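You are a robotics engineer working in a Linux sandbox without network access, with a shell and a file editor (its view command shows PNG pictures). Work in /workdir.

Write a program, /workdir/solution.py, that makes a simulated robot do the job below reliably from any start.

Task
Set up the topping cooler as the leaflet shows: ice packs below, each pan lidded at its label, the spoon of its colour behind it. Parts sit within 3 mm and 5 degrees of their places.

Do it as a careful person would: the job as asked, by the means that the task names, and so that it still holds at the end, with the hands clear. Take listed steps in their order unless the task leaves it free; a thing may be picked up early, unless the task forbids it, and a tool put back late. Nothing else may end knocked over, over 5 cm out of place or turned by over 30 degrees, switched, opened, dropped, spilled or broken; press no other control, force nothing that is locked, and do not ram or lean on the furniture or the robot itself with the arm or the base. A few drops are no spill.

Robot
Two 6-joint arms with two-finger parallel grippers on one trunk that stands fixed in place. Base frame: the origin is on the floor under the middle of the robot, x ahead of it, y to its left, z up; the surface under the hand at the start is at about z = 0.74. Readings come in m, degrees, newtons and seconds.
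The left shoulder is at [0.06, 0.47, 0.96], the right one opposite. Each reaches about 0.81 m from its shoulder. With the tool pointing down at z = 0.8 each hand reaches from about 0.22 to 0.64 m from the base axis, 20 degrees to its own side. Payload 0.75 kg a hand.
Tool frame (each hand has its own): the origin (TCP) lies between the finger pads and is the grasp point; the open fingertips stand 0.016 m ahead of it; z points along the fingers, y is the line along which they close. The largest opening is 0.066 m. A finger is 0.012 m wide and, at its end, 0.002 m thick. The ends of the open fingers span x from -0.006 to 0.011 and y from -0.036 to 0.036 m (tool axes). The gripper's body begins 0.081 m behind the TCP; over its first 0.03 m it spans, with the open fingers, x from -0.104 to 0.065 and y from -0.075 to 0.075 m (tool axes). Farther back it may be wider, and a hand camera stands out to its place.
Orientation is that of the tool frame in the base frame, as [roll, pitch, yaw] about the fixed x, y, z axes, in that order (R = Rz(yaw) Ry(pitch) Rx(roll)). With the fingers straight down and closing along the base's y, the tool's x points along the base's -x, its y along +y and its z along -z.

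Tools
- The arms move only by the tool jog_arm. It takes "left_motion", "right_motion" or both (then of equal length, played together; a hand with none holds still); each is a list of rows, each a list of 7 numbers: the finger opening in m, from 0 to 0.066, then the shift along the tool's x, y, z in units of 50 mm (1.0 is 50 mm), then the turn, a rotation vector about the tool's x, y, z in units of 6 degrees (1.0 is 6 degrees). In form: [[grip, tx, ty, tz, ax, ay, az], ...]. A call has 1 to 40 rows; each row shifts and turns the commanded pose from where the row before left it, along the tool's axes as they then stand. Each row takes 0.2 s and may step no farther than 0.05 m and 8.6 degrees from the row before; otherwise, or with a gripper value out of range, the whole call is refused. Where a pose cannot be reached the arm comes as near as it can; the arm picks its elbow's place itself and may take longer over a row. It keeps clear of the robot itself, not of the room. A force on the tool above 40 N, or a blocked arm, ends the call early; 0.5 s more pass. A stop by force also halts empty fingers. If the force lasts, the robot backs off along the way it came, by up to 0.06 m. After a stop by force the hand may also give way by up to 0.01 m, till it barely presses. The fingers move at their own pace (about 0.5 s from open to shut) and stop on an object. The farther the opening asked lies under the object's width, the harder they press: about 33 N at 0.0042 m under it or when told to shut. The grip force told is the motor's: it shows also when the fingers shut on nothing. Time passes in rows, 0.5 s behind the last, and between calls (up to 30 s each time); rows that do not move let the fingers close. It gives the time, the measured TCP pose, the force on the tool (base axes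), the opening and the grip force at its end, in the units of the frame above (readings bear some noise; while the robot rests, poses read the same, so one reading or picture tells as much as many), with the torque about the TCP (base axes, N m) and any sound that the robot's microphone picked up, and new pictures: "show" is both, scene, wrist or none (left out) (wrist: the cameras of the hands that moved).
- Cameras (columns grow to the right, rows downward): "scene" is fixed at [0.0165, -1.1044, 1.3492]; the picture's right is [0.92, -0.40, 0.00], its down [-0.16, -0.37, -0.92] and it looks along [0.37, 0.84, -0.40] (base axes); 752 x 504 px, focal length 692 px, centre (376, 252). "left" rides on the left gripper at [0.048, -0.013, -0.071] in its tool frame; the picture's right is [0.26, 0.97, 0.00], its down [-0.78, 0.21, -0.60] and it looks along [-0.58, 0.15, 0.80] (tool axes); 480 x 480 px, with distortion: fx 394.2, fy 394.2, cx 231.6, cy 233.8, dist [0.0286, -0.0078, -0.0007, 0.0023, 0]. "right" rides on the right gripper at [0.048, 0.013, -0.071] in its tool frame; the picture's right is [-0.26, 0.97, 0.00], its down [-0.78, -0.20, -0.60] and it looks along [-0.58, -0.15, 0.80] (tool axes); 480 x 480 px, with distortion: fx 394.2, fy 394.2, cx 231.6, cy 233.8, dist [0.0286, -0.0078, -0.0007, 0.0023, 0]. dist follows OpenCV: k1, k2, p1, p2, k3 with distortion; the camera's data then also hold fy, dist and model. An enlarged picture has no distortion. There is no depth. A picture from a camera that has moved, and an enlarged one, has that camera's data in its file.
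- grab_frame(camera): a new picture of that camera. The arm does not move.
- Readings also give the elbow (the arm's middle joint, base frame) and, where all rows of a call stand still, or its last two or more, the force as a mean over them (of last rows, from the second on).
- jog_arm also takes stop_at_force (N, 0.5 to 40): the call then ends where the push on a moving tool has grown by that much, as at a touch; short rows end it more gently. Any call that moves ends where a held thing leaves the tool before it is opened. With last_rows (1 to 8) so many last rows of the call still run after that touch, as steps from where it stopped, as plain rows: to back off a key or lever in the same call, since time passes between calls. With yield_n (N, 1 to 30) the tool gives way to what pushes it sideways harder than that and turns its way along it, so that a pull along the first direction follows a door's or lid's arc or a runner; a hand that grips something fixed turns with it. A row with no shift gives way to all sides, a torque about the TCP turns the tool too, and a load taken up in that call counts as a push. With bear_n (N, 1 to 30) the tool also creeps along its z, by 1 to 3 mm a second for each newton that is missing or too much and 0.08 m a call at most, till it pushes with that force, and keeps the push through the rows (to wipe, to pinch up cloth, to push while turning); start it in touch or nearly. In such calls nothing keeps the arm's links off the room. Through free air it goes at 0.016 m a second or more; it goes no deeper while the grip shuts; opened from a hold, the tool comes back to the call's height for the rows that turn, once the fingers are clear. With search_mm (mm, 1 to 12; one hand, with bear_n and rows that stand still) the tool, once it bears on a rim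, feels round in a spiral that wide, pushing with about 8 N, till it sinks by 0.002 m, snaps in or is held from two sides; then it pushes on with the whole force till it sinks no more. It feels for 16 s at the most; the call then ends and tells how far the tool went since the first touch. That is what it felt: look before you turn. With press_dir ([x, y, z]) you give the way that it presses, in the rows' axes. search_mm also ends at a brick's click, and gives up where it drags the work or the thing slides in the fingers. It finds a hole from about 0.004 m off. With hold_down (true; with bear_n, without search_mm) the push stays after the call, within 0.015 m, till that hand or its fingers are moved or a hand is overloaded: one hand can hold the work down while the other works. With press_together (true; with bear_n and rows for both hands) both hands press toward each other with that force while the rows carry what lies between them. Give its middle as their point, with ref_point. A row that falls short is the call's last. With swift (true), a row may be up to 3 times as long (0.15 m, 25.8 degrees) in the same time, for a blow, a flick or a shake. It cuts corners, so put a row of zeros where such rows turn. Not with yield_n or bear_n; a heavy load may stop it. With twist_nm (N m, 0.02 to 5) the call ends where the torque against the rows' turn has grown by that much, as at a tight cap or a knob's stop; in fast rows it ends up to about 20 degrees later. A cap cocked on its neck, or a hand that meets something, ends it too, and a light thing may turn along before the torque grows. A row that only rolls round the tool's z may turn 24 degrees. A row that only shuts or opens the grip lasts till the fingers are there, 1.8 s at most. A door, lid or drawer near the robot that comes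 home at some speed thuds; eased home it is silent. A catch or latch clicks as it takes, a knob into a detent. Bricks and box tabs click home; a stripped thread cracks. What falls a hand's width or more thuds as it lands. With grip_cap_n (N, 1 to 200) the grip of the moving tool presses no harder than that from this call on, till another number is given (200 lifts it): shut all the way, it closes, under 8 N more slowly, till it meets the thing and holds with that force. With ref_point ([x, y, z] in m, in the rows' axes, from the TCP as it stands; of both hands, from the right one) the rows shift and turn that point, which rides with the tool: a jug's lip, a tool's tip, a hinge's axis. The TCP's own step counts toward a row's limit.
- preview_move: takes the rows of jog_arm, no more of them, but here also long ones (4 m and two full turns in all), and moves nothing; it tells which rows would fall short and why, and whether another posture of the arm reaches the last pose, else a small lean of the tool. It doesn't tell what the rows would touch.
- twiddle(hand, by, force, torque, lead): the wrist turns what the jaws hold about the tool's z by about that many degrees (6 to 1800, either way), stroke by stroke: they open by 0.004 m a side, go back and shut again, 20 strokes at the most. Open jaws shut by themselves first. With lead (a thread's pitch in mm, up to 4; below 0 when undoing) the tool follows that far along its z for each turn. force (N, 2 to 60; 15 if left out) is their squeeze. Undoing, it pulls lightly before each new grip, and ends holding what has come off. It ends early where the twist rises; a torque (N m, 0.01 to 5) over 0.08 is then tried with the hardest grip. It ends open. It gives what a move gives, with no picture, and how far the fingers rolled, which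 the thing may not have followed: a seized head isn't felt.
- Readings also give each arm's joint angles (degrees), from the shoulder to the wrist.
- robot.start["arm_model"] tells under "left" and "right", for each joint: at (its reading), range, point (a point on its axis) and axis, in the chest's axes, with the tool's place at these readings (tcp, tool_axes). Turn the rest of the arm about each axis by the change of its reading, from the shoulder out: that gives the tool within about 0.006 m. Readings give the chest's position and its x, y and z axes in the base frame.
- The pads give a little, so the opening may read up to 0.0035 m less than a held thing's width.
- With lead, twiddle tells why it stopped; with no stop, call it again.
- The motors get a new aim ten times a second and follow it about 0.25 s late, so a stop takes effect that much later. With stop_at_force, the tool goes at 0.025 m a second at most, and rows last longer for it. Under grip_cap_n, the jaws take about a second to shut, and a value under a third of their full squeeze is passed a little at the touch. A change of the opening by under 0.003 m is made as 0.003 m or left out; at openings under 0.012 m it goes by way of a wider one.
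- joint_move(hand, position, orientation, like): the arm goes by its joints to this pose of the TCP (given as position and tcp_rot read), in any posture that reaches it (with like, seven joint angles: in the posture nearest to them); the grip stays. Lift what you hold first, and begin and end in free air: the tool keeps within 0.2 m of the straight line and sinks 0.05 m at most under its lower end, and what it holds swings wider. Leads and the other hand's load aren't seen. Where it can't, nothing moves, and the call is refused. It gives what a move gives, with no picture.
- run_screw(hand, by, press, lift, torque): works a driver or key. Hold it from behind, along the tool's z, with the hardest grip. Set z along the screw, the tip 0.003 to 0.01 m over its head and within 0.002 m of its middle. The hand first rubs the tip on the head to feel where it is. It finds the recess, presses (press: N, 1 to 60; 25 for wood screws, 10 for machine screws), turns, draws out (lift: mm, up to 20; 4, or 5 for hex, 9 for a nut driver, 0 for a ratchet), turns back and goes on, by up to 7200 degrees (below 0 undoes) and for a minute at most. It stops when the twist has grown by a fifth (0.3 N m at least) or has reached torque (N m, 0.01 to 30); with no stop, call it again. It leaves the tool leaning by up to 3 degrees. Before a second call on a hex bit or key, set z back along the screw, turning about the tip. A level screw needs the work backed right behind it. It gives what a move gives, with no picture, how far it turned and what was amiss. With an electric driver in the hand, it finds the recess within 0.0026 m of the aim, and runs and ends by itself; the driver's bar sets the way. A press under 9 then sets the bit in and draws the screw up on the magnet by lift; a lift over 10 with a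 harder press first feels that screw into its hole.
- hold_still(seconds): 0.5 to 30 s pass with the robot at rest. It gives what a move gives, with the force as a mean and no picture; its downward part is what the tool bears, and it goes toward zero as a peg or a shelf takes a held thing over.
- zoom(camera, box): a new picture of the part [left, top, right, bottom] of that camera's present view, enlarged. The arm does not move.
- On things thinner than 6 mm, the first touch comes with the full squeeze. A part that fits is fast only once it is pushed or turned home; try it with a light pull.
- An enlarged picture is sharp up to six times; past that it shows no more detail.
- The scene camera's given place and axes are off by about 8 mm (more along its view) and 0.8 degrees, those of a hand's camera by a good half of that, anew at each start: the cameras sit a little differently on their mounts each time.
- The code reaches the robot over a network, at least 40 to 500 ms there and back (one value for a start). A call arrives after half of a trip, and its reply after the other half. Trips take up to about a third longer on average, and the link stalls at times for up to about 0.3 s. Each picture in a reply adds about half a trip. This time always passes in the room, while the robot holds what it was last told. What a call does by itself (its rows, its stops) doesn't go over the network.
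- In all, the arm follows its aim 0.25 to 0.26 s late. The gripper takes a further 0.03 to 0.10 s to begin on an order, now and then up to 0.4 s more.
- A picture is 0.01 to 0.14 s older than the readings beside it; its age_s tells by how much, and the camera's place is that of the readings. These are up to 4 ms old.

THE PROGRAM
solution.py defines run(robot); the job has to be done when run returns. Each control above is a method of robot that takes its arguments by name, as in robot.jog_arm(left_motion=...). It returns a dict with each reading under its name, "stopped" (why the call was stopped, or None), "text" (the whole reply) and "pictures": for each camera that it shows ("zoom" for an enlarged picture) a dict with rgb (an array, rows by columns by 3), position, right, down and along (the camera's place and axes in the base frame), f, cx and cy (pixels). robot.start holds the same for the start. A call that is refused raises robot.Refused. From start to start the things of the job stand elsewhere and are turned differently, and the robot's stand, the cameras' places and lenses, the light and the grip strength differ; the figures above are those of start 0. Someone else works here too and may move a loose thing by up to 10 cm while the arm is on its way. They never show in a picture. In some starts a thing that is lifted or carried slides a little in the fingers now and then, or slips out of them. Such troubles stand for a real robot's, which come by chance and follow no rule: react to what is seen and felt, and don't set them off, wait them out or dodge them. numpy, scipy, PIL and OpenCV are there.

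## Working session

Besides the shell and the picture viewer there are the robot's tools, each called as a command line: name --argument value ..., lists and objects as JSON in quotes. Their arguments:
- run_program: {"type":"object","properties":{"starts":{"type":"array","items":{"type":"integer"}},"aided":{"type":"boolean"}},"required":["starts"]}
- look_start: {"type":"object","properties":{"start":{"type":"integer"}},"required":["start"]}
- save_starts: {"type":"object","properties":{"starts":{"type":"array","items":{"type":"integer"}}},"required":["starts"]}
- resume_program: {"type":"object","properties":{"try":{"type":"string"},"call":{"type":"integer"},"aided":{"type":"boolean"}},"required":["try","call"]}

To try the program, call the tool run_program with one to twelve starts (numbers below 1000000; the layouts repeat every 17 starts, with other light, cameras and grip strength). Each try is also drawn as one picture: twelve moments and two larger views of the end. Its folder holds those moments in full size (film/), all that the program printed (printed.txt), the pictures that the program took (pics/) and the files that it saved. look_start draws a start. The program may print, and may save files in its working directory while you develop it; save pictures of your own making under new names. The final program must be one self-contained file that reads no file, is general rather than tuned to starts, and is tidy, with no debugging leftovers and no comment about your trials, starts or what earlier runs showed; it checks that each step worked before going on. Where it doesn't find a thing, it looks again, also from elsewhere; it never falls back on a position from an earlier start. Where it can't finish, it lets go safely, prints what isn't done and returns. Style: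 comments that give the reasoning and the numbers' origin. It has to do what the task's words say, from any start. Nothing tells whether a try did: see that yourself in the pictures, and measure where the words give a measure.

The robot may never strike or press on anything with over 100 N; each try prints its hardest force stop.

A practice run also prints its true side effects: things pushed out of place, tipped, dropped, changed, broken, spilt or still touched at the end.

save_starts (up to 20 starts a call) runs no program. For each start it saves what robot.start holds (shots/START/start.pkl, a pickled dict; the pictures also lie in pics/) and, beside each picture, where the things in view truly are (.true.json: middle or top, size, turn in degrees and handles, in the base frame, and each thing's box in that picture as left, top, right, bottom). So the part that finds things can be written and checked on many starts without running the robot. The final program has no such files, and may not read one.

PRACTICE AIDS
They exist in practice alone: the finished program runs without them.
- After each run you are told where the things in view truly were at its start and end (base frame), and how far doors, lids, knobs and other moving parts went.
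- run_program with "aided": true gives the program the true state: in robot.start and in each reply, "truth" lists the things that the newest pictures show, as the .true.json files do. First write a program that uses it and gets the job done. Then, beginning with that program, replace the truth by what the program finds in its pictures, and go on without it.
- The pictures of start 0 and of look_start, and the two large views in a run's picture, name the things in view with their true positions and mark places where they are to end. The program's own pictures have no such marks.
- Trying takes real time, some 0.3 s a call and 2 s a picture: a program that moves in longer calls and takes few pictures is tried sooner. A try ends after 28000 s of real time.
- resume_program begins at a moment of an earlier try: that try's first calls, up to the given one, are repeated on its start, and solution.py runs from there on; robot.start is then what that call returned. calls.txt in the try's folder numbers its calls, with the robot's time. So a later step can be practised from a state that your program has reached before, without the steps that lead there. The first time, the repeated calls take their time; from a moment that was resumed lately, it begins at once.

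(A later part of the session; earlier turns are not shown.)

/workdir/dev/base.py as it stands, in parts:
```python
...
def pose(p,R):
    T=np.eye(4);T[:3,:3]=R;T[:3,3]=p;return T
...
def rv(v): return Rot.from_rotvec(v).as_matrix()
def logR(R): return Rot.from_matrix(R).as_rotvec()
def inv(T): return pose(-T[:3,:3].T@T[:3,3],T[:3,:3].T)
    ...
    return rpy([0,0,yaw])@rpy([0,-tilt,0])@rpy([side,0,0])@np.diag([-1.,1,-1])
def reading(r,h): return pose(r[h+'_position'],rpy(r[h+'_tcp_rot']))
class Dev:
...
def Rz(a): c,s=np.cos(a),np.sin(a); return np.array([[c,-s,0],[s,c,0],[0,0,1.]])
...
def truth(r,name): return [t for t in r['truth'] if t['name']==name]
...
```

View /workdir/dev/m1.png

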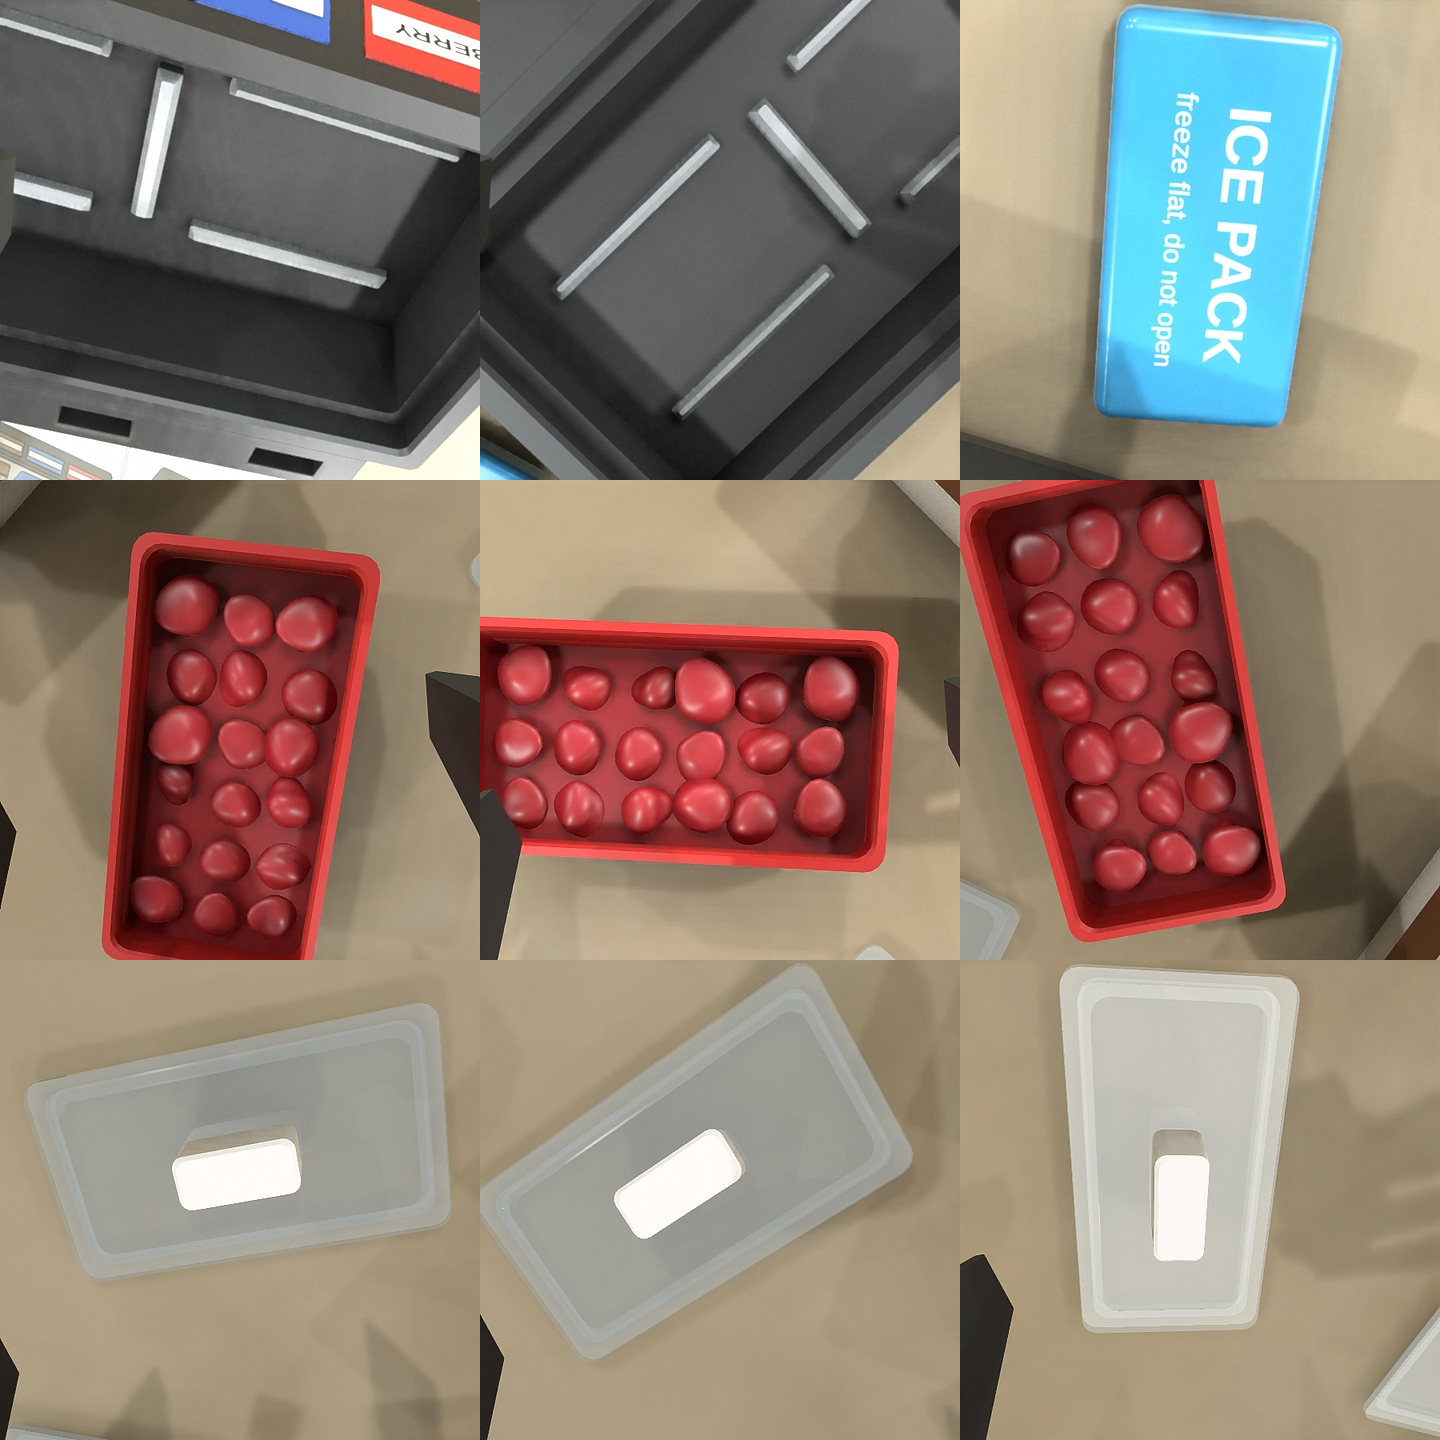

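View /workdir/dev/m2.png

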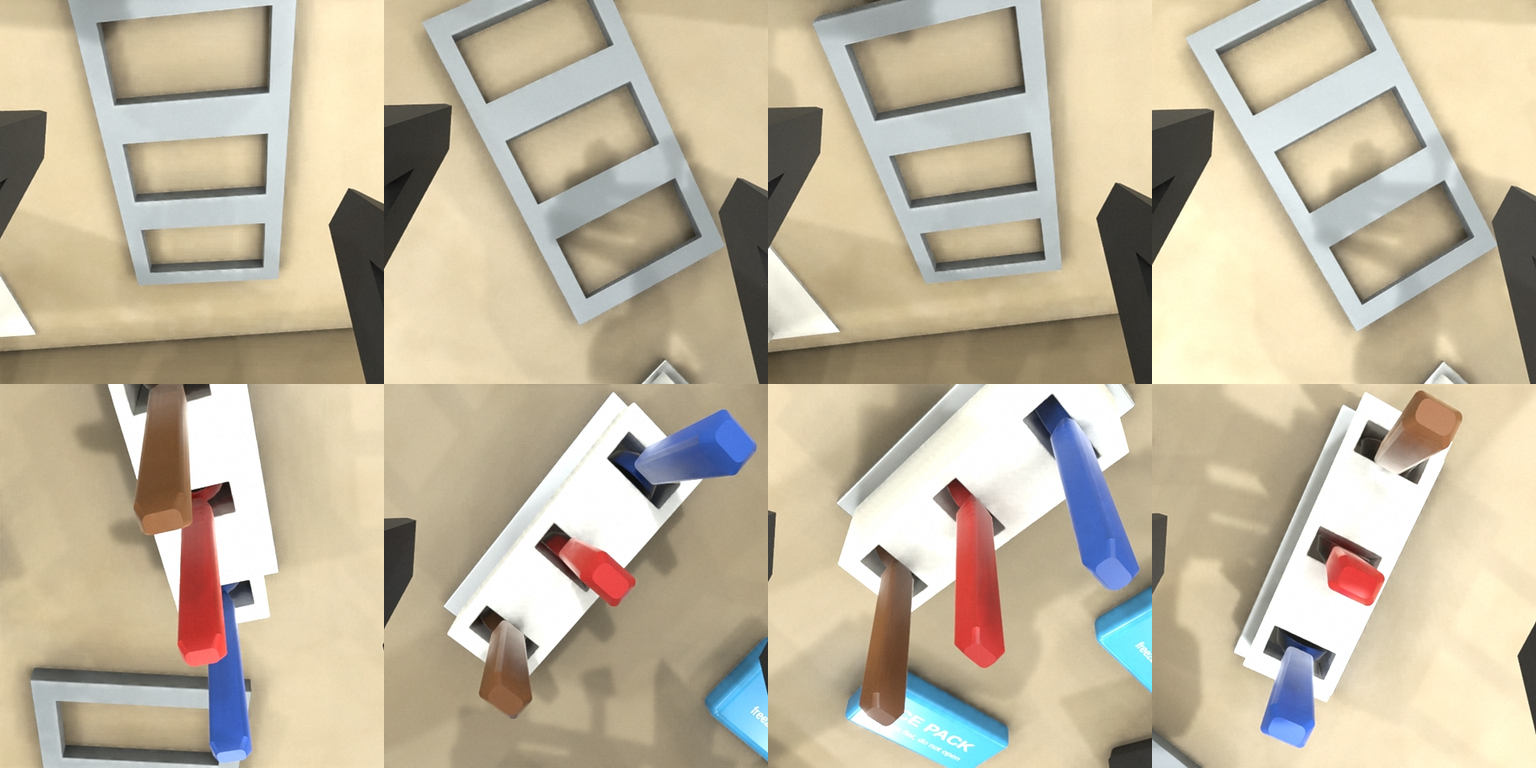

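```bash
cd /workdir; cat > dev/vis.py <<'E'
from base import *
import cv2
class View:
    def __init__(s,p):
        rgb=p['rgb'];s.f=p['f'];s.c=np.array([p['cx'],p['cy']])-0.5
        if 'dist' in p:
            K=np.array([[p['f'],0,s.c[0]],[0,p.get('fy',p['f']),s.c[1]],[0,0,1]]);K2=K.copy();K2[1,1]=p['f']
            mx,my=cv2.initUndistortRectifyMap(K,np.array(p['dist'],float),None,K2,rgb.shape[1::-1],cv2.CV_32FC1)
            rgb=cv2.remap(rgb,mx,my,cv2.INTER_CUBIC,borderMode=cv2.BORDER_REPLICATE)
        s.rgb=rgb;s.img=cv2.GaussianBlur(rgb.astype(np.float32),(0,0),0.7)
        U,_,V=np.linalg.svd(np.c_[p['right'],p['down'],p['along']]);s.T=pose(p['position'],U@V)
        s.H,s.W=rgb.shape[:2];s.mask=np.ones((s.H,s.W),bool)
    def px(s,Y): return Y[...,:2]/np.maximum(Y[...,2:],1e-3)*s.f+s.c
def app(T,X): return np.asarray(X)@T[:3,:3].T+T[:3,3]
def unit(v): return v/np.maximum(np.linalg.norm(v,axis=-1,keepdims=True),1e-12)
class Shape:
    def __init__(s): s.E=[];s.B=[]
    def edge(s,a,b,na,nb,use='s',r=0,hint=(0,0,0),tag=''): s.E.append((np.array(a)/1e3,np.array(b)/1e3,unit(np.array(na,float)),unit(np.array(nb,float)),use,r/1e3,hint,tag))
    def ring(s,cx,cy,hx,hy,z,up=1,out=1,cut=1,sides='xXyY',slope=0,slope2=0,**k):
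        for sd in sides:
            g=1 if sd.isupper() else -1
            if sd in 'xX': a,b,n=(cx+g*hx,cy-hy+cut,z),(cx+g*hx,cy+hy-cut,z),np.array([g*out,0,0.])
            else: a,b,n=(cx-hx+cut,cy+g*hy,z),(cx+hx-cut,cy+g*hy,z),np.array([0,g*out,0.])
            Z=np.array([0,0,up])
            s.edge(a,b,Z+slope2*n,n+slope*Z,**k)
    def posts(s,cx,cy,hx,hy,z0,z1,r=0,which=((1,1),(1,-1),(-1,1),(-1,-1)),out=1,**k):
        for a,b in which: s.edge((cx+a*(hx-r),cy+b*(hy-r),z0),(cx+a*(hx-r),cy+b*(hy-r),z1),(a*out,0,0),(0,b*out,0),r=r,**k)
    def solid(s,x0,x1,y0,y1,z0,z1): s.B.append(np.array([[x0,y0,z0],[x1,y1,z1]])/1e3)
    def done(s):
        s.a,s.b,s.na,s.nb=[np.array([e[i] for e in s.E]) for i in range(4)]
        s.use=np.array([e[4] for e in s.E]);s.r=np.array([e[5] for e in s.E]);s.hint=np.array([e[6] for e in s.E],float);s.tag=np.array([e[7] for e in s.E])
        s.B=np.array(s.B).reshape(-1,2,3);return s
def hidden(X,eye,B,m=0.0003):
    if len(B)==0: return np.zeros(len(X),bool)
    d=eye-X;d=np.where(abs(d)<1e-9,1e-9,d)
    t0=(B[None,:,0]+m-X[:,None])/d[:,None];t1=(B[None,:,1]-m-X[:,None])/d[:,None]
    n=np.minimum(t0,t1).max(2);f=np.maximum(t0,t1).min(2)
    return ((n<f)&(f>0)&(n<1)).any(1)
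def points(S,idx,t,eye):
    X=S.a[idx]+(S.b-S.a)[idx]*t[:,None];tan=unit((S.b-S.a)[idx])
    o=unit(np.cross(tan,eye-X));ref=np.where((S.use[idx]=='m')[:,None]|((((eye-X)*S.na[idx]).sum(1)>0)&(((eye-X)*S.nb[idx]).sum(1)>0))[:,None],S.nb[idx],(S.na+S.nb)[idx])
    o*=np.sign((o*ref).sum(1))[:,None]
    return X+o*S.r[idx,None],tan,o
def samples(S,V,M,step=6,others=()):
    "M: object in camera"
    eye=inv(M)[:3,3];mid=(S.a+S.b)/2;e=unit(eye-mid);fa=(e*S.na).sum(1);fb=(e*S.nb).sum(1)
    sil=(fa>0)!=(fb>0);cre=(fa>0.1)&(fb>0.1)
    ok=np.where(S.use=='m',fa>0.15,np.where(S.use=='s',sil,np.where(S.use=='c',cre,sil|cre)))
    L=np.linalg.norm(V.px(app(M,S.a))-V.px(app(M,S.b)),axis=1);n=np.where(ok,np.clip(L/step,1,120),0).astype(int)
    idx=np.repeat(np.arange(len(n)),n);t=np.concatenate([(np.arange(k)+.5)/k for k in n if k]+[[]])
    X,tan,o=points(S,idx,t,eye);Y=app(M,X);u=V.px(Y)
    ok=(Y[:,2]>0.02)&(u>4).all(1)&(u[:,0]<V.W-5)&(u[:,1]<V.H-5)
    ok[ok]=V.mask[u[ok,1].astype(int),u[ok,0].astype(int)]
    ok&=~hidden(X,eye,S.B)
    for S2,M2 in others: ok&=~hidden(app(inv(M2),Y),inv(M2)[:3,3],S2.B,-0.001)
    idx,t,X,tan,o,u=idx[ok],t[ok],X[ok],tan[ok],o[ok],u[ok]
    d=unit(V.px(app(M,X+tan*1e-3))-u);nrm=np.c_[-d[:,1],d[:,0]]
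    nrm*=np.sign(((V.px(app(M,X+o*1e-3))-u)*nrm).sum(1))[:,None]
    return dict(idx=idx,t=t,X=X,u=u,n=nrm,hint=S.hint[idx])
def response(V,sm,R):
    s=np.arange(-R-1,R+2);d=np.c_[sm['n'][:,1],-sm['n'][:,0]];P=0
    for k in(-2,0,2):
        g=(sm['u'][:,None]+s[None,:,None]*sm['n'][:,None]+k*d[:,None]).astype(np.float32)
        P=P+cv2.remap(V.img,g[...,0],g[...,1],cv2.INTER_LINEAR,borderMode=cv2.BORDER_REPLICATE)/3
    D=(P[:,:-2]-P[:,2:])/2;h=sm['hint']
    G=np.where((abs(h).sum(1)>0)[:,None],np.maximum((D*unit(h)[:,None]).sum(2),0),np.linalg.norm(D,axis=2))
    return G
def match(V,sm,R,sig=None):
    G=response(V,sm,R+1);s=np.arange(-R,R+1);c=G[:,1:-1];pk=(c>=G[:,:-2])&(c>G[:,2:])&(c>1.5)
    sc=np.where(pk,np.sqrt(c)*np.exp(-0.5*(s/(sig or R*0.7))**2),0);k=sc.argmax(1);i=np.arange(len(k))
    a,b,cc=G[i,k],G[i,k+1],G[i,k+2];off=s[k]+0.5*(a-cc)/np.minimum(a-2*b+cc,-1e-6)
    return np.where(sc[i,k]>0,off,0),np.where(sc[i,k]>0,b/(b+4),0)
def fit(S,V,M,ranges=(12,8,5,3,2,2),prior=(0.02,0.1),step=6):
    M0=M.copy()
    for R in ranges:
        sm=samples(S,V,M,step)
        if len(sm['X'])<10: return M,0,0
        off,w=match(V,sm,R);tgt=sm['u']+off[:,None]*sm['n']
        for it in range(4):
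            Y=app(M,sm['X']);r=((V.px(Y)-tgt)*sm['n']).sum(1)
            g=np.c_[sm['n'],-(sm['n']*Y[:,:2]).sum(1)/Y[:,2]]*V.f/Y[:,2:]
            J=np.c_[g,np.cross(Y-M[:3,3],g)];ww=w/(1+(r/(0.25*R))**2)
            P=np.diag(np.repeat(1/np.array(prior)**2,3));e=np.r_[M[:3,3]-M0[:3,3],logR(M[:3,:3]@M0[:3,:3].T)]
            d=-np.linalg.solve(J.T@(J*ww[:,None])+P,J.T@(ww*r)+P@e)
            M=pose(M[:3,3]+d[:3],rv(d[3:])@M[:3,:3])
    return M,float(np.mean((w>0)&(abs(r)<1))),len(r)
def shift_search(S,V,M,R=45,rolls=(-4,-2,0,2,4)):
    g=cv2.GaussianBlur(V.img,(0,0),1.5);gx=cv2.Sobel(g,cv2.CV_32F,1,0)/8;gy=cv2.Sobel(g,cv2.CV_32F,0,1)/8
    best=(-1,M);sh=np.stack(np.meshgrid(np.arange(-R,R+1,2),np.arange(-R,R+1,2)),-1).reshape(-1,2)
    for ro in rolls:
        M1=pose(M[:3,3],rv(unit(M[:3,3])*np.radians(ro))@M[:3,:3]);sm=samples(S,V,M1,10)
        if len(sm['u'])<5: continue
        u=np.clip((sm['u'][None]+sh[:,None]).round().astype(int),0,[V.W-1,V.H-1])
        D=-(gx[u[...,1],u[...,0]]*sm['n'][:,:1]+gy[u[...,1],u[...,0]]*sm['n'][:,1:]);h=sm['hint']
        G=np.where(abs(h).sum(1)>0,np.maximum((D*unit(h)).sum(2),0),np.linalg.norm(D,axis=2));sc=(G/(G+6)).mean(1);k=sc.argmax()
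        if sc[k]>best[0]:
            a=unit(M[:3,3]);b=unit(np.r_[(V.px(M[:3,3])+sh[k]-V.c)/V.f,1]);best=(sc[k],pose([0,0,0],rv(np.cross(a,b)))@M1)
    return best[1]
def draw(V,items,scale=2):
    im=cv2.resize(V.rgb,None,fx=scale,fy=scale,interpolation=cv2.INTER_CUBIC)
    for S,M in items:
        sm=samples(S,V,M,4)
        for u in sm['u']: cv2.circle(im,tuple(((u+.5)*scale-.5).round().astype(int)),0 if scale<2 else 1,(0,255,0),-1)
    return im
def save(ims,fn,cols=3):
    h=max(i.shape[0] for i in ims);w=max(i.shape[1] for i in ims);rows=(len(ims)+cols-1)//cols;M=np.zeros((rows*h,cols*w,3),np.uint8)
    for k,i in enumerate(ims): M[k//cols*h:k//cols*h+i.shape[0],k%cols*w:k%cols*w+i.shape[1]]=i
    cv2.imwrite(fn,M[...,::-1])
def ortho(V,M,x0,x1,y0,y1,z,k=4,gamma=1,plane='z'):
    a,b=np.meshgrid(np.arange(y1,y0,-1/k),np.arange(x1,x0,-1/k))
    X={'z':np.stack([b,a,np.full_like(a,z)],-1),'x':np.stack([np.full_like(a,z),a,b],-1),'y':np.stack([a,np.full_like(a,z),b],-1)}[plane]/1e3
    u=V.px(app(M,X)).astype(np.float32);im=cv2.remap(V.rgb,u[...,0],u[...,1],cv2.INTER_CUBIC);im=((im/255)**gamma*255).astype(np.uint8)
    for x in range(int(np.ceil(x0/10))*10,int(x1)+1,10):
        r=int((x1-x)*k);cv2.putText(im,str(x),(0,r),0,0.35,(255,255,0))
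        for y in range(int(np.ceil(y0/10))*10,int(y1)+1,10):
            c=int((y1-y)*k);cv2.drawMarker(im,(c,r),(0,255,0),cv2.MARKER_CROSS,3)
    for y in range(int(np.ceil(y0/10))*10,int(y1)+1,10): cv2.putText(im,str(y),(int((y1-y)*k)-8,10),0,0.33,(255,255,0))
    return im
def load(run):
    import glob
    return pickle.load(open(glob.glob(f'/workdir/runs/{run:03d}_*/log.pkl')[0],'rb'))
def tpose(t,dyaw=0): return pose([t['centre'][0],t['centre'][1],t['centre'][2]-t['size'][2]/2],Rz(np.radians(t['yaw']+dyaw)))
def fingermask(V,h):
    pts=[[(0,105),(106,104),(106,165),(0,330)],[(336,205),(355,168),(480,245),(480,480),(390,480)]]
    m=np.ones((V.H,V.W),np.uint8)
    for p in pts:
        p=np.array(p)
        if h=='right': p=np.c_[463-p[:,0],p[:,1]]
        cv2.fillPoly(m,[p],0)
    V.mask=cv2.erode(m,np.ones((41,41)))>0
E
cat > dev/t2.py <<'E'
from vis import *
st,log=load(5)
K=(-1,-1,-1)
S=Shape();S.ring(-14,0,76,131,72,cut=9,sides='yY',use='s',hint=K);S.ring(-14,0,76,131,72,cut=9,sides='x',use='b');S.ring(76,0,14,108,72,sides='XyY',hint=K,cut=2)
S.solid(-90,62,-131,131,0,72);S.done()
Tc=tpose(truth(st,'topping cooler')[0],90)
ims=[];out=[]
for d in log:
    if d['tag']=='cooler':
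        h,p=list(d['pictures'].items())[0];V=View(p);fingermask(V,h);M0=inv(V.T)@Tc
        M=shift_search(S,V,M0);M,q,n=fit(S,V,M,prior=(0.004,0.05));out.append((V,M))
        E=Tc@inv(M);print(h,round(q,2),n,((E[:3,3]-V.T[:3,3])*1e3).round(1),np.degrees(logR(E[:3,:3]@V.T[:3,:3].T)).round(1))
        ims.append(draw(V,[(S,M)],1))
save(ims[:12],'m1.png',4);pickle.dump(out,open('o.pkl','wb'))
E
cd dev; python3 t2.py
```

```text
left 0.99 71 [ 2.3 -2.5  4.4] [ 0.2 -0.1 -5.9]
left 0.58 117 [  0.8 -15.    2.6] [ 4.7 -3.3 -1.7]
left 0.94 35 [-3.2 -2.9  1.7] [ 0.9 -0.8 -5.2]
left 0.97 87 [-0.9  0.   2. ] [ 0.3  0.1 -5.7]
left 0.64 135 [ 3.1 10.9  1.5] [ 1.   3.5 -3.9]
left 0.84 83 [ -0.3  15.3 -11.5] [ 3.2 -5.3 -4.5]
left 0.68 90 [ -1.5 -18.4  11.9] [ 5.5 -4.  -1. ]
left 0.96 76 [ 0.4 -2.4  2.4] [ 0.4 -0.4 -5.7]
left 0.94 80 [-0.3 -7.4  6.5] [ 1.3  0.4 -5.8]
left 0.5 108 [-3.6 -7.9  7.8] [ 4.4 -2.8 -0.7]
left 0.24 99 [ 5.9 -6.4  4.5] [ 0.8  2.7 -0.2]
left 0.66 108 [17.7 18.2  2.3] [-0.5  2.2 -6. ]
left 0.98 119 [ 2.8  5.9 -7.8] [ 0.6  0.8 -5.5]
left 0.77 96 [  8.4 -28.1  -3.9] [ 3.2 -2.  -4.9]
right 0.76 37 [-3.9  5.8  4.2] [ 2.9  0.5 -4.4]
right 0.85 99 [-10.   -6.2 -12.4] [ 3.6 -6.7 -3.3]
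right 0.87 79 [ 0.3 -4.2 -7.4] [ 3.4 -3.6 -3.7]
right 0.86 64 [ -1.8 -10.1  -6.9] [ 3.6 -5.  -3.7]
right 0.84 38 [ 4.5 -3.4 -0.6] [ 4.2  1.1 -3.3]
right 0.84 99 [ -4.   -5.4 -10.8] [ 3.4 -5.5 -3.2]
right 0.91 82 [-0.4 -6.1 -2.6] [ 3.3 -3.2 -3.1]
right 0.76 42 [-0.1  2.6  2.4] [ 4.4  1.1 -2.6]
right 0.9 71 [-3.7  9.7  3.8] [ 3.9  1.  -3.6]
right 0.84 68 [-4.7 11.3  3. ] [ 3.7  0.5 -3.3]
right 0.81 94 [-1.2 -6.8 -7.5] [ 3.5 -4.6 -3.2]
right 0.93 84 [-0.3  2.5  0.2] [ 3.6  0.4 -2.4]
right 0.84 43 [-0.4  4.1  2.1] [ 4.3  1.  -2.2]
right 0.85 41 [ 4.8 -2.5 -0.3] [ 3.9  1.3 -3.3]
```

View /workdir/dev/m1.png

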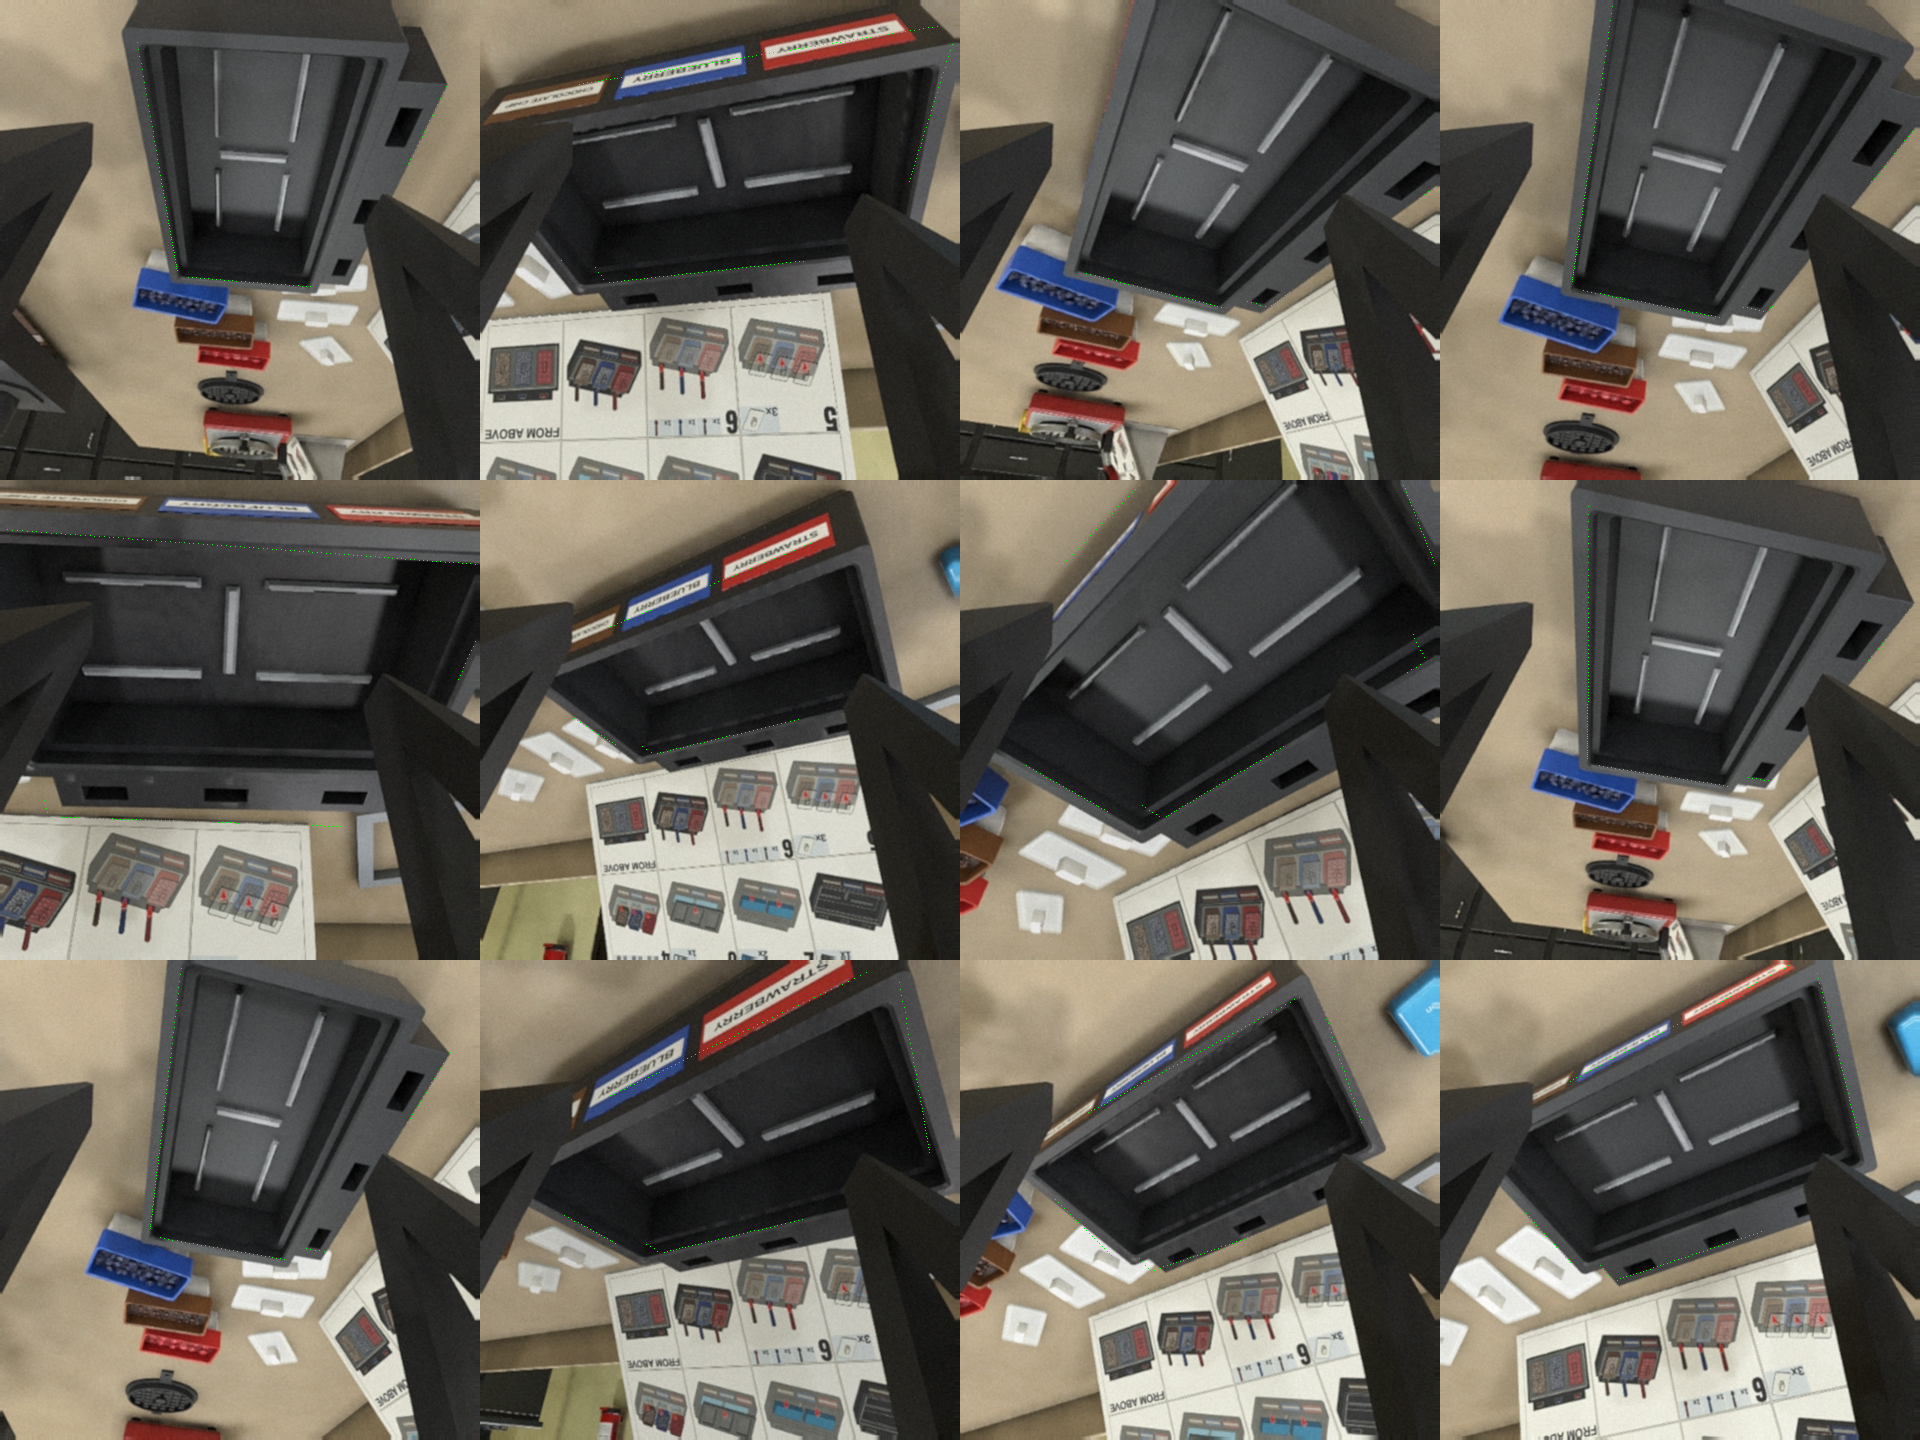

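```bash
cd /workdir/dev; cat >> vis.py <<'E'
def loadpic(fn):
    import json
    p=json.load(open(fn.replace('.png','.json')));p={k:(np.array(v) if isinstance(v,list) else v) for k,v in p.items()};p['rgb']=cv2.imread(fn)[...,::-1].copy();return p
E
cat > t2.py <<'E'
from vis import *
K=(-1,-1,-1)
S=Shape();S.ring(-14,0,76,131,72,cut=9,sides='xyY',use='b');S.ring(76,0,14,108,72,sides='X',hint=K,cut=2)
S.solid(-90,62,-131,131,0,72);S.done()
V=View(loadpic('../runs/002_start11/pics/006_zoom.png'));Tc=pose([0.544,0.02,0.74],np.eye(3))
M=shift_search(S,V,inv(V.T)@Tc,R=70,rolls=(-1,-.5,0,.5,1));M,q,n=fit(S,V,M,prior=(0.008,0.01),ranges=(8,5,3,2));print(q,n)
save([draw(V,[(S,M)],1),ortho(V,M,-100,100,-140,140,72,k=3.5,gamma=0.6),ortho(V,M,0,80,-140,140,-90,k=3.5,gamma=0.6,plane='x'),ortho(V,M,0,80,-100,100,131,k=3.5,gamma=0.5,plane='y')],'m1.png',2)
E
python3 t2.py; python3 -c "
from PIL import Image
i=Image.open('m1.png');i.crop((0,0,i.width,990)).save('m1.png')"
```

```text
1.0 201
```

View /workdir/dev/m1.png

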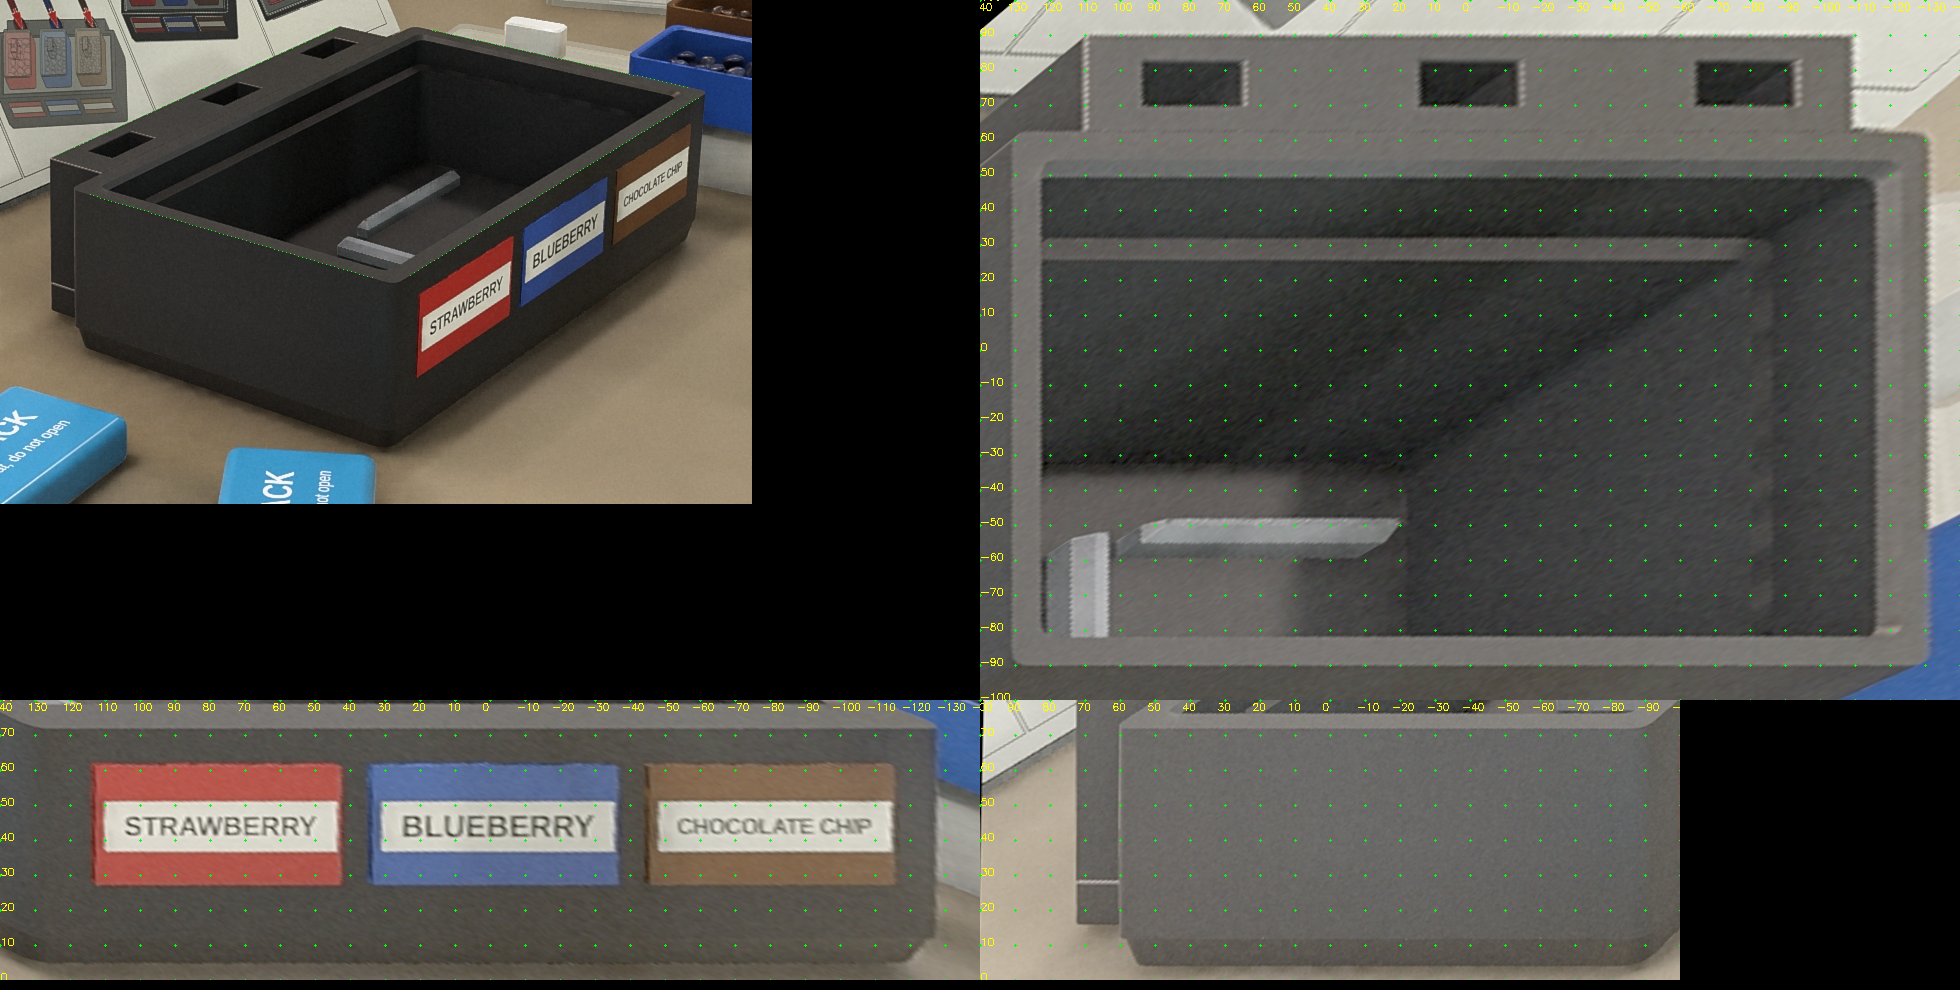

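```bash
cd /workdir/dev; cat >> vis.py <<'E'
def calibrate(build,P,free,views,ranges=(5,3,2,2),verbose=True):
    "views: list of [V,M,prior]"
    from scipy.optimize import least_squares
    P=dict(P)
    for R in ranges:
        S=build(P);obs=[]
        for v in views:
            V,M=v[:2];k=max(1,V.f/np.linalg.norm(M[:3,3])/2000)
            sm=samples(S,V,M,5);off,w=match(V,sm,int(R*k+.5));obs.append((sm,sm['u']+off[:,None]*sm['n'],w))
        for it in range(3):
            S=build(P);Ss=[build({**P,k:P[k]+0.05}) for k in free];n=len(free)+6*len(views);H=np.eye(n)*0;g=np.zeros(n);rs=[]
            H[:len(free),:len(free)]=np.eye(len(free))*0.05
            for j,(v,(sm,tgt,w)) in enumerate(zip(views,obs)):
                V,M=v[:2];eye=inv(M)[:3,3]
                f=lambda S:((V.px(app(M,points(S,sm['idx'],sm['t'],eye)[0]))-tgt)*sm['n']).sum(1)
                r=f(S);Y=app(M,points(S,sm['idx'],sm['t'],eye)[0]);gg=np.c_[sm['n'],-(sm['n']*Y[:,:2]).sum(1)/Y[:,2]]*V.f/Y[:,2:]
                J=np.c_[np.array([(f(s)-r)/0.05 for s in Ss]).reshape(len(free),-1).T,gg,np.cross(Y-M[:3,3],gg)];ww=w/(1+(r/(0.25*R))**2)
                ix=np.r_[np.arange(len(free)),len(free)+6*j+np.arange(6)];H[np.ix_(ix,ix)]+=J.T@(J*ww[:,None]);g[ix]+=J.T@(ww*r);rs.append(np.mean((abs(r)<0.7)&(w>0)))
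                H[ix[-6:],ix[-6:]]+=1/np.repeat(v[2] if len(v)>2 else (0.02,0.05),3)**2
            d=-np.linalg.solve(H,g)
            for i,k in enumerate(free): P[k]+=d[i]
            for j,v in enumerate(views): e=d[len(free)+6*j:][:6];v[1]=pose(v[1][:3,3]+e[:3],rv(e[3:])@v[1][:3,:3])
    sd=np.sqrt(np.diag(np.linalg.inv(H)))
    if verbose: print(' '.join(f'{k}={P[k]:.2f}({sd[i]:.2f})' for i,k in enumerate(free)));print(np.round(rs,2))
    return P
E
cat > models.py <<'E'
from vis import *
K=(-1,-1,-1);W=(1,1,1)
CP=dict(bx=-14,hx=76,hy=131,top=72,rx=68,ry=123,blk=90,bly=110,sx=76,shx=7,shy=15,pitch=79,lx=-90.6,lp=79,lw=35,lz=44,lh=17,ww=33,wh=7,
 floor=8,ribx=30.5,riby=57,ribl=35,ribw=2.5,ribh=5,ribt=1,cw=3.5,cl=26,ct=2,ledge=58.5,ix=59.5,iy=114.5,qx=66,qy=121,cham=2.5,foot=3,rbx=-14)
def cooler(P):
    g=type('o',(),P);S=Shape()
    S.ring(g.bx,0,g.hx,g.hy,g.top,cut=8,sides='xyY',use='s',hint=K)
    S.ring(g.bx,0,g.hx,g.hy,g.top,cut=8,sides='xyY',use='c',hint=W)
    S.ring(76,0,g.blk-76,g.bly,g.top,sides='XyY',hint=K,cut=2)
    S.ring(g.bx,0,g.rx,g.ry,g.top,out=-1,cut=6,use='s',hint=W)
    S.ring(g.bx,0,g.qx,g.qy,g.top-g.cham,out=-1,cut=6,use='c',hint=W,slope2=1)
    S.ring(g.bx,0,g.ix,g.iy,g.ledge,out=-1,cut=8,use='b',hint=W)
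    S.ring(g.bx,0,g.hx-g.foot,g.hy-g.foot,0,up=-1,cut=8,sides='xyY',slope=-0.3,use='s',hint=K)
    S.posts(g.bx,0,g.hx,g.hy,12,70,r=6,hint=K);S.posts(76,0,g.blk-76,g.bly,2,70,which=((1,1),(1,-1)),hint=K)
    for y in(-1,0,1):
        S.ring(g.sx,y*g.pitch,g.shx,g.shy,g.top,out=-1,use='b',hint=W)
        for hw,hh,hint in((g.lw,g.lh,(0,0,0)),(g.ww,g.wh,W)):
            for s in(-1,1):
                S.edge((g.lx,y*g.lp-hw+1,g.lz+s*hh),(g.lx,y*g.lp+hw-1,g.lz+s*hh),(-1,0,0),(0,0,s),'m',hint=hint)
                S.edge((g.lx,y*g.lp+s*hw,g.lz-hh+1),(g.lx,y*g.lp+s*hw,g.lz+hh-1),(-1,0,0),(0,s,0),'m',hint=hint)
    for x,y,hx,hy in [(g.rbx+a*g.ribx,b*g.riby,g.ribw,g.ribl) for a in(-1,1) for b in(-1,1)]+[(g.rbx,0,g.cl,g.cw)]:
        S.ring(x,y,hx-g.ribt,hy-g.ribt,g.floor+g.ribh,slope=1,cut=0.5,use='s',hint=W)
        S.ring(x,y,hx,hy,g.floor+g.ribh-g.ct,slope2=1,cut=0.5,use='s',hint=W)
        S.ring(x,y,hx,hy,g.floor+g.ribh-g.ct,slope2=1,cut=0.5,use='c',hint=W)
    for x0,x1,y0,y1 in((-90,-82,-131,131),(54,62,-131,131),(-90,62,123,131),(-90,62,-131,-123),(62,90,-110,110)): S.solid(x0,x1,y0,y1,10,72)
    for x0,x1,y0,y1 in((-87,-74,-128,128),(46,59,-128,128),(-87,59,115,128),(-87,59,-128,-115)): S.solid(x0,x1,y0,y1,0,58)
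    S.solid(-87,59,-128,128,0,6)
    return S.done()
E
cat > t2.py <<'E'
from models import *
S=cooler(CP)
V=View(loadpic('../runs/002_start11/pics/006_zoom.png'));Tc=pose([0.544,0.02,0.74],np.eye(3))
M=shift_search(S,V,inv(V.T)@Tc,R=70,rolls=(-1,-.5,0,.5,1));M,q,n=fit(S,V,M,prior=(0.008,0.01),ranges=(8,5,3,2));print(q,n)
views=[[V,M]]
st,log=load(5);Tc=tpose(truth(st,'topping cooler')[0],90)
for d in log:
    if d['tag']=='cooler':
        h,p=list(d['pictures'].items())[0];V=View(p);fingermask(V,h);M0=inv(V.T)@Tc
        M=shift_search(S,V,M0,rolls=(-6,-4,-2,0,2,4,6));M,q,n=fit(S,V,M,prior=(0.006,0.05));views.append([V,M])
free='bx hx rx ry bly sx shx shy pitch lx lp lw lz lh ww wh ribx riby ribl ribw ribh cw cl ledge ix iy cham foot rbx'.split()
P=calibrate(cooler,CP,free,views,ranges=(6,4,3,2,2));S=cooler(P)
pickle.dump(views,open('o.pkl','wb'))
save([draw(V,[(S,M)],2) for V,M in (views[2],views[5])]+[ortho(*views[5],-70,40,-120,120,P['floor']+P['ribh']-1,gamma=0.7),ortho(*views[1],-70,40,-120,120,P['floor']+P['ribh']-1,gamma=0.7)],'m1.png',2)
E
python3 t2.py; python3 -c "
from PIL import Image
i=Image.open('m1.png');i.crop((0,0,i.width,1400)).resize((1440,1050)).save('m1.png')"
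```

```text
0.6643145161290323 992
bx=-13.62(0.08) hx=75.99(0.07) rx=67.78(0.07) ry=122.85(0.04) bly=109.62(0.09) sx=76.30(0.07) shx=6.30(0.05) shy=14.35(0.10) pitch=78.99(0.11) lx=-90.43(0.11) lp=79.05(0.06) lw=35.05(0.05) lz=44.83(0.07) lh=17.62(0.05) ww=33.28(0.09) wh=7.19(0.03) ribx=31.48(0.03) riby=55.57(0.19) ribl=36.71(0.19) ribw=3.09(0.03) ribh=10.46(0.07) cw=4.21(0.05) cl=30.04(0.19) ledge=58.14(0.06) ix=59.76(0.05) iy=114.81(0.05) cham=1.86(0.05) foot=3.44(0.06) rbx=-13.89(0.09)
[0.77 0.67 0.67 0.69 0.77 0.86 0.84 0.67 0.51 0.77 0.6  0.74 0.75 0.47 0.77 0.83 0.8  0.87 0.77 0.8  0.8  0.91 0.79 0.87 0.77 0.77 0.81 0.75 0.8 ]
```

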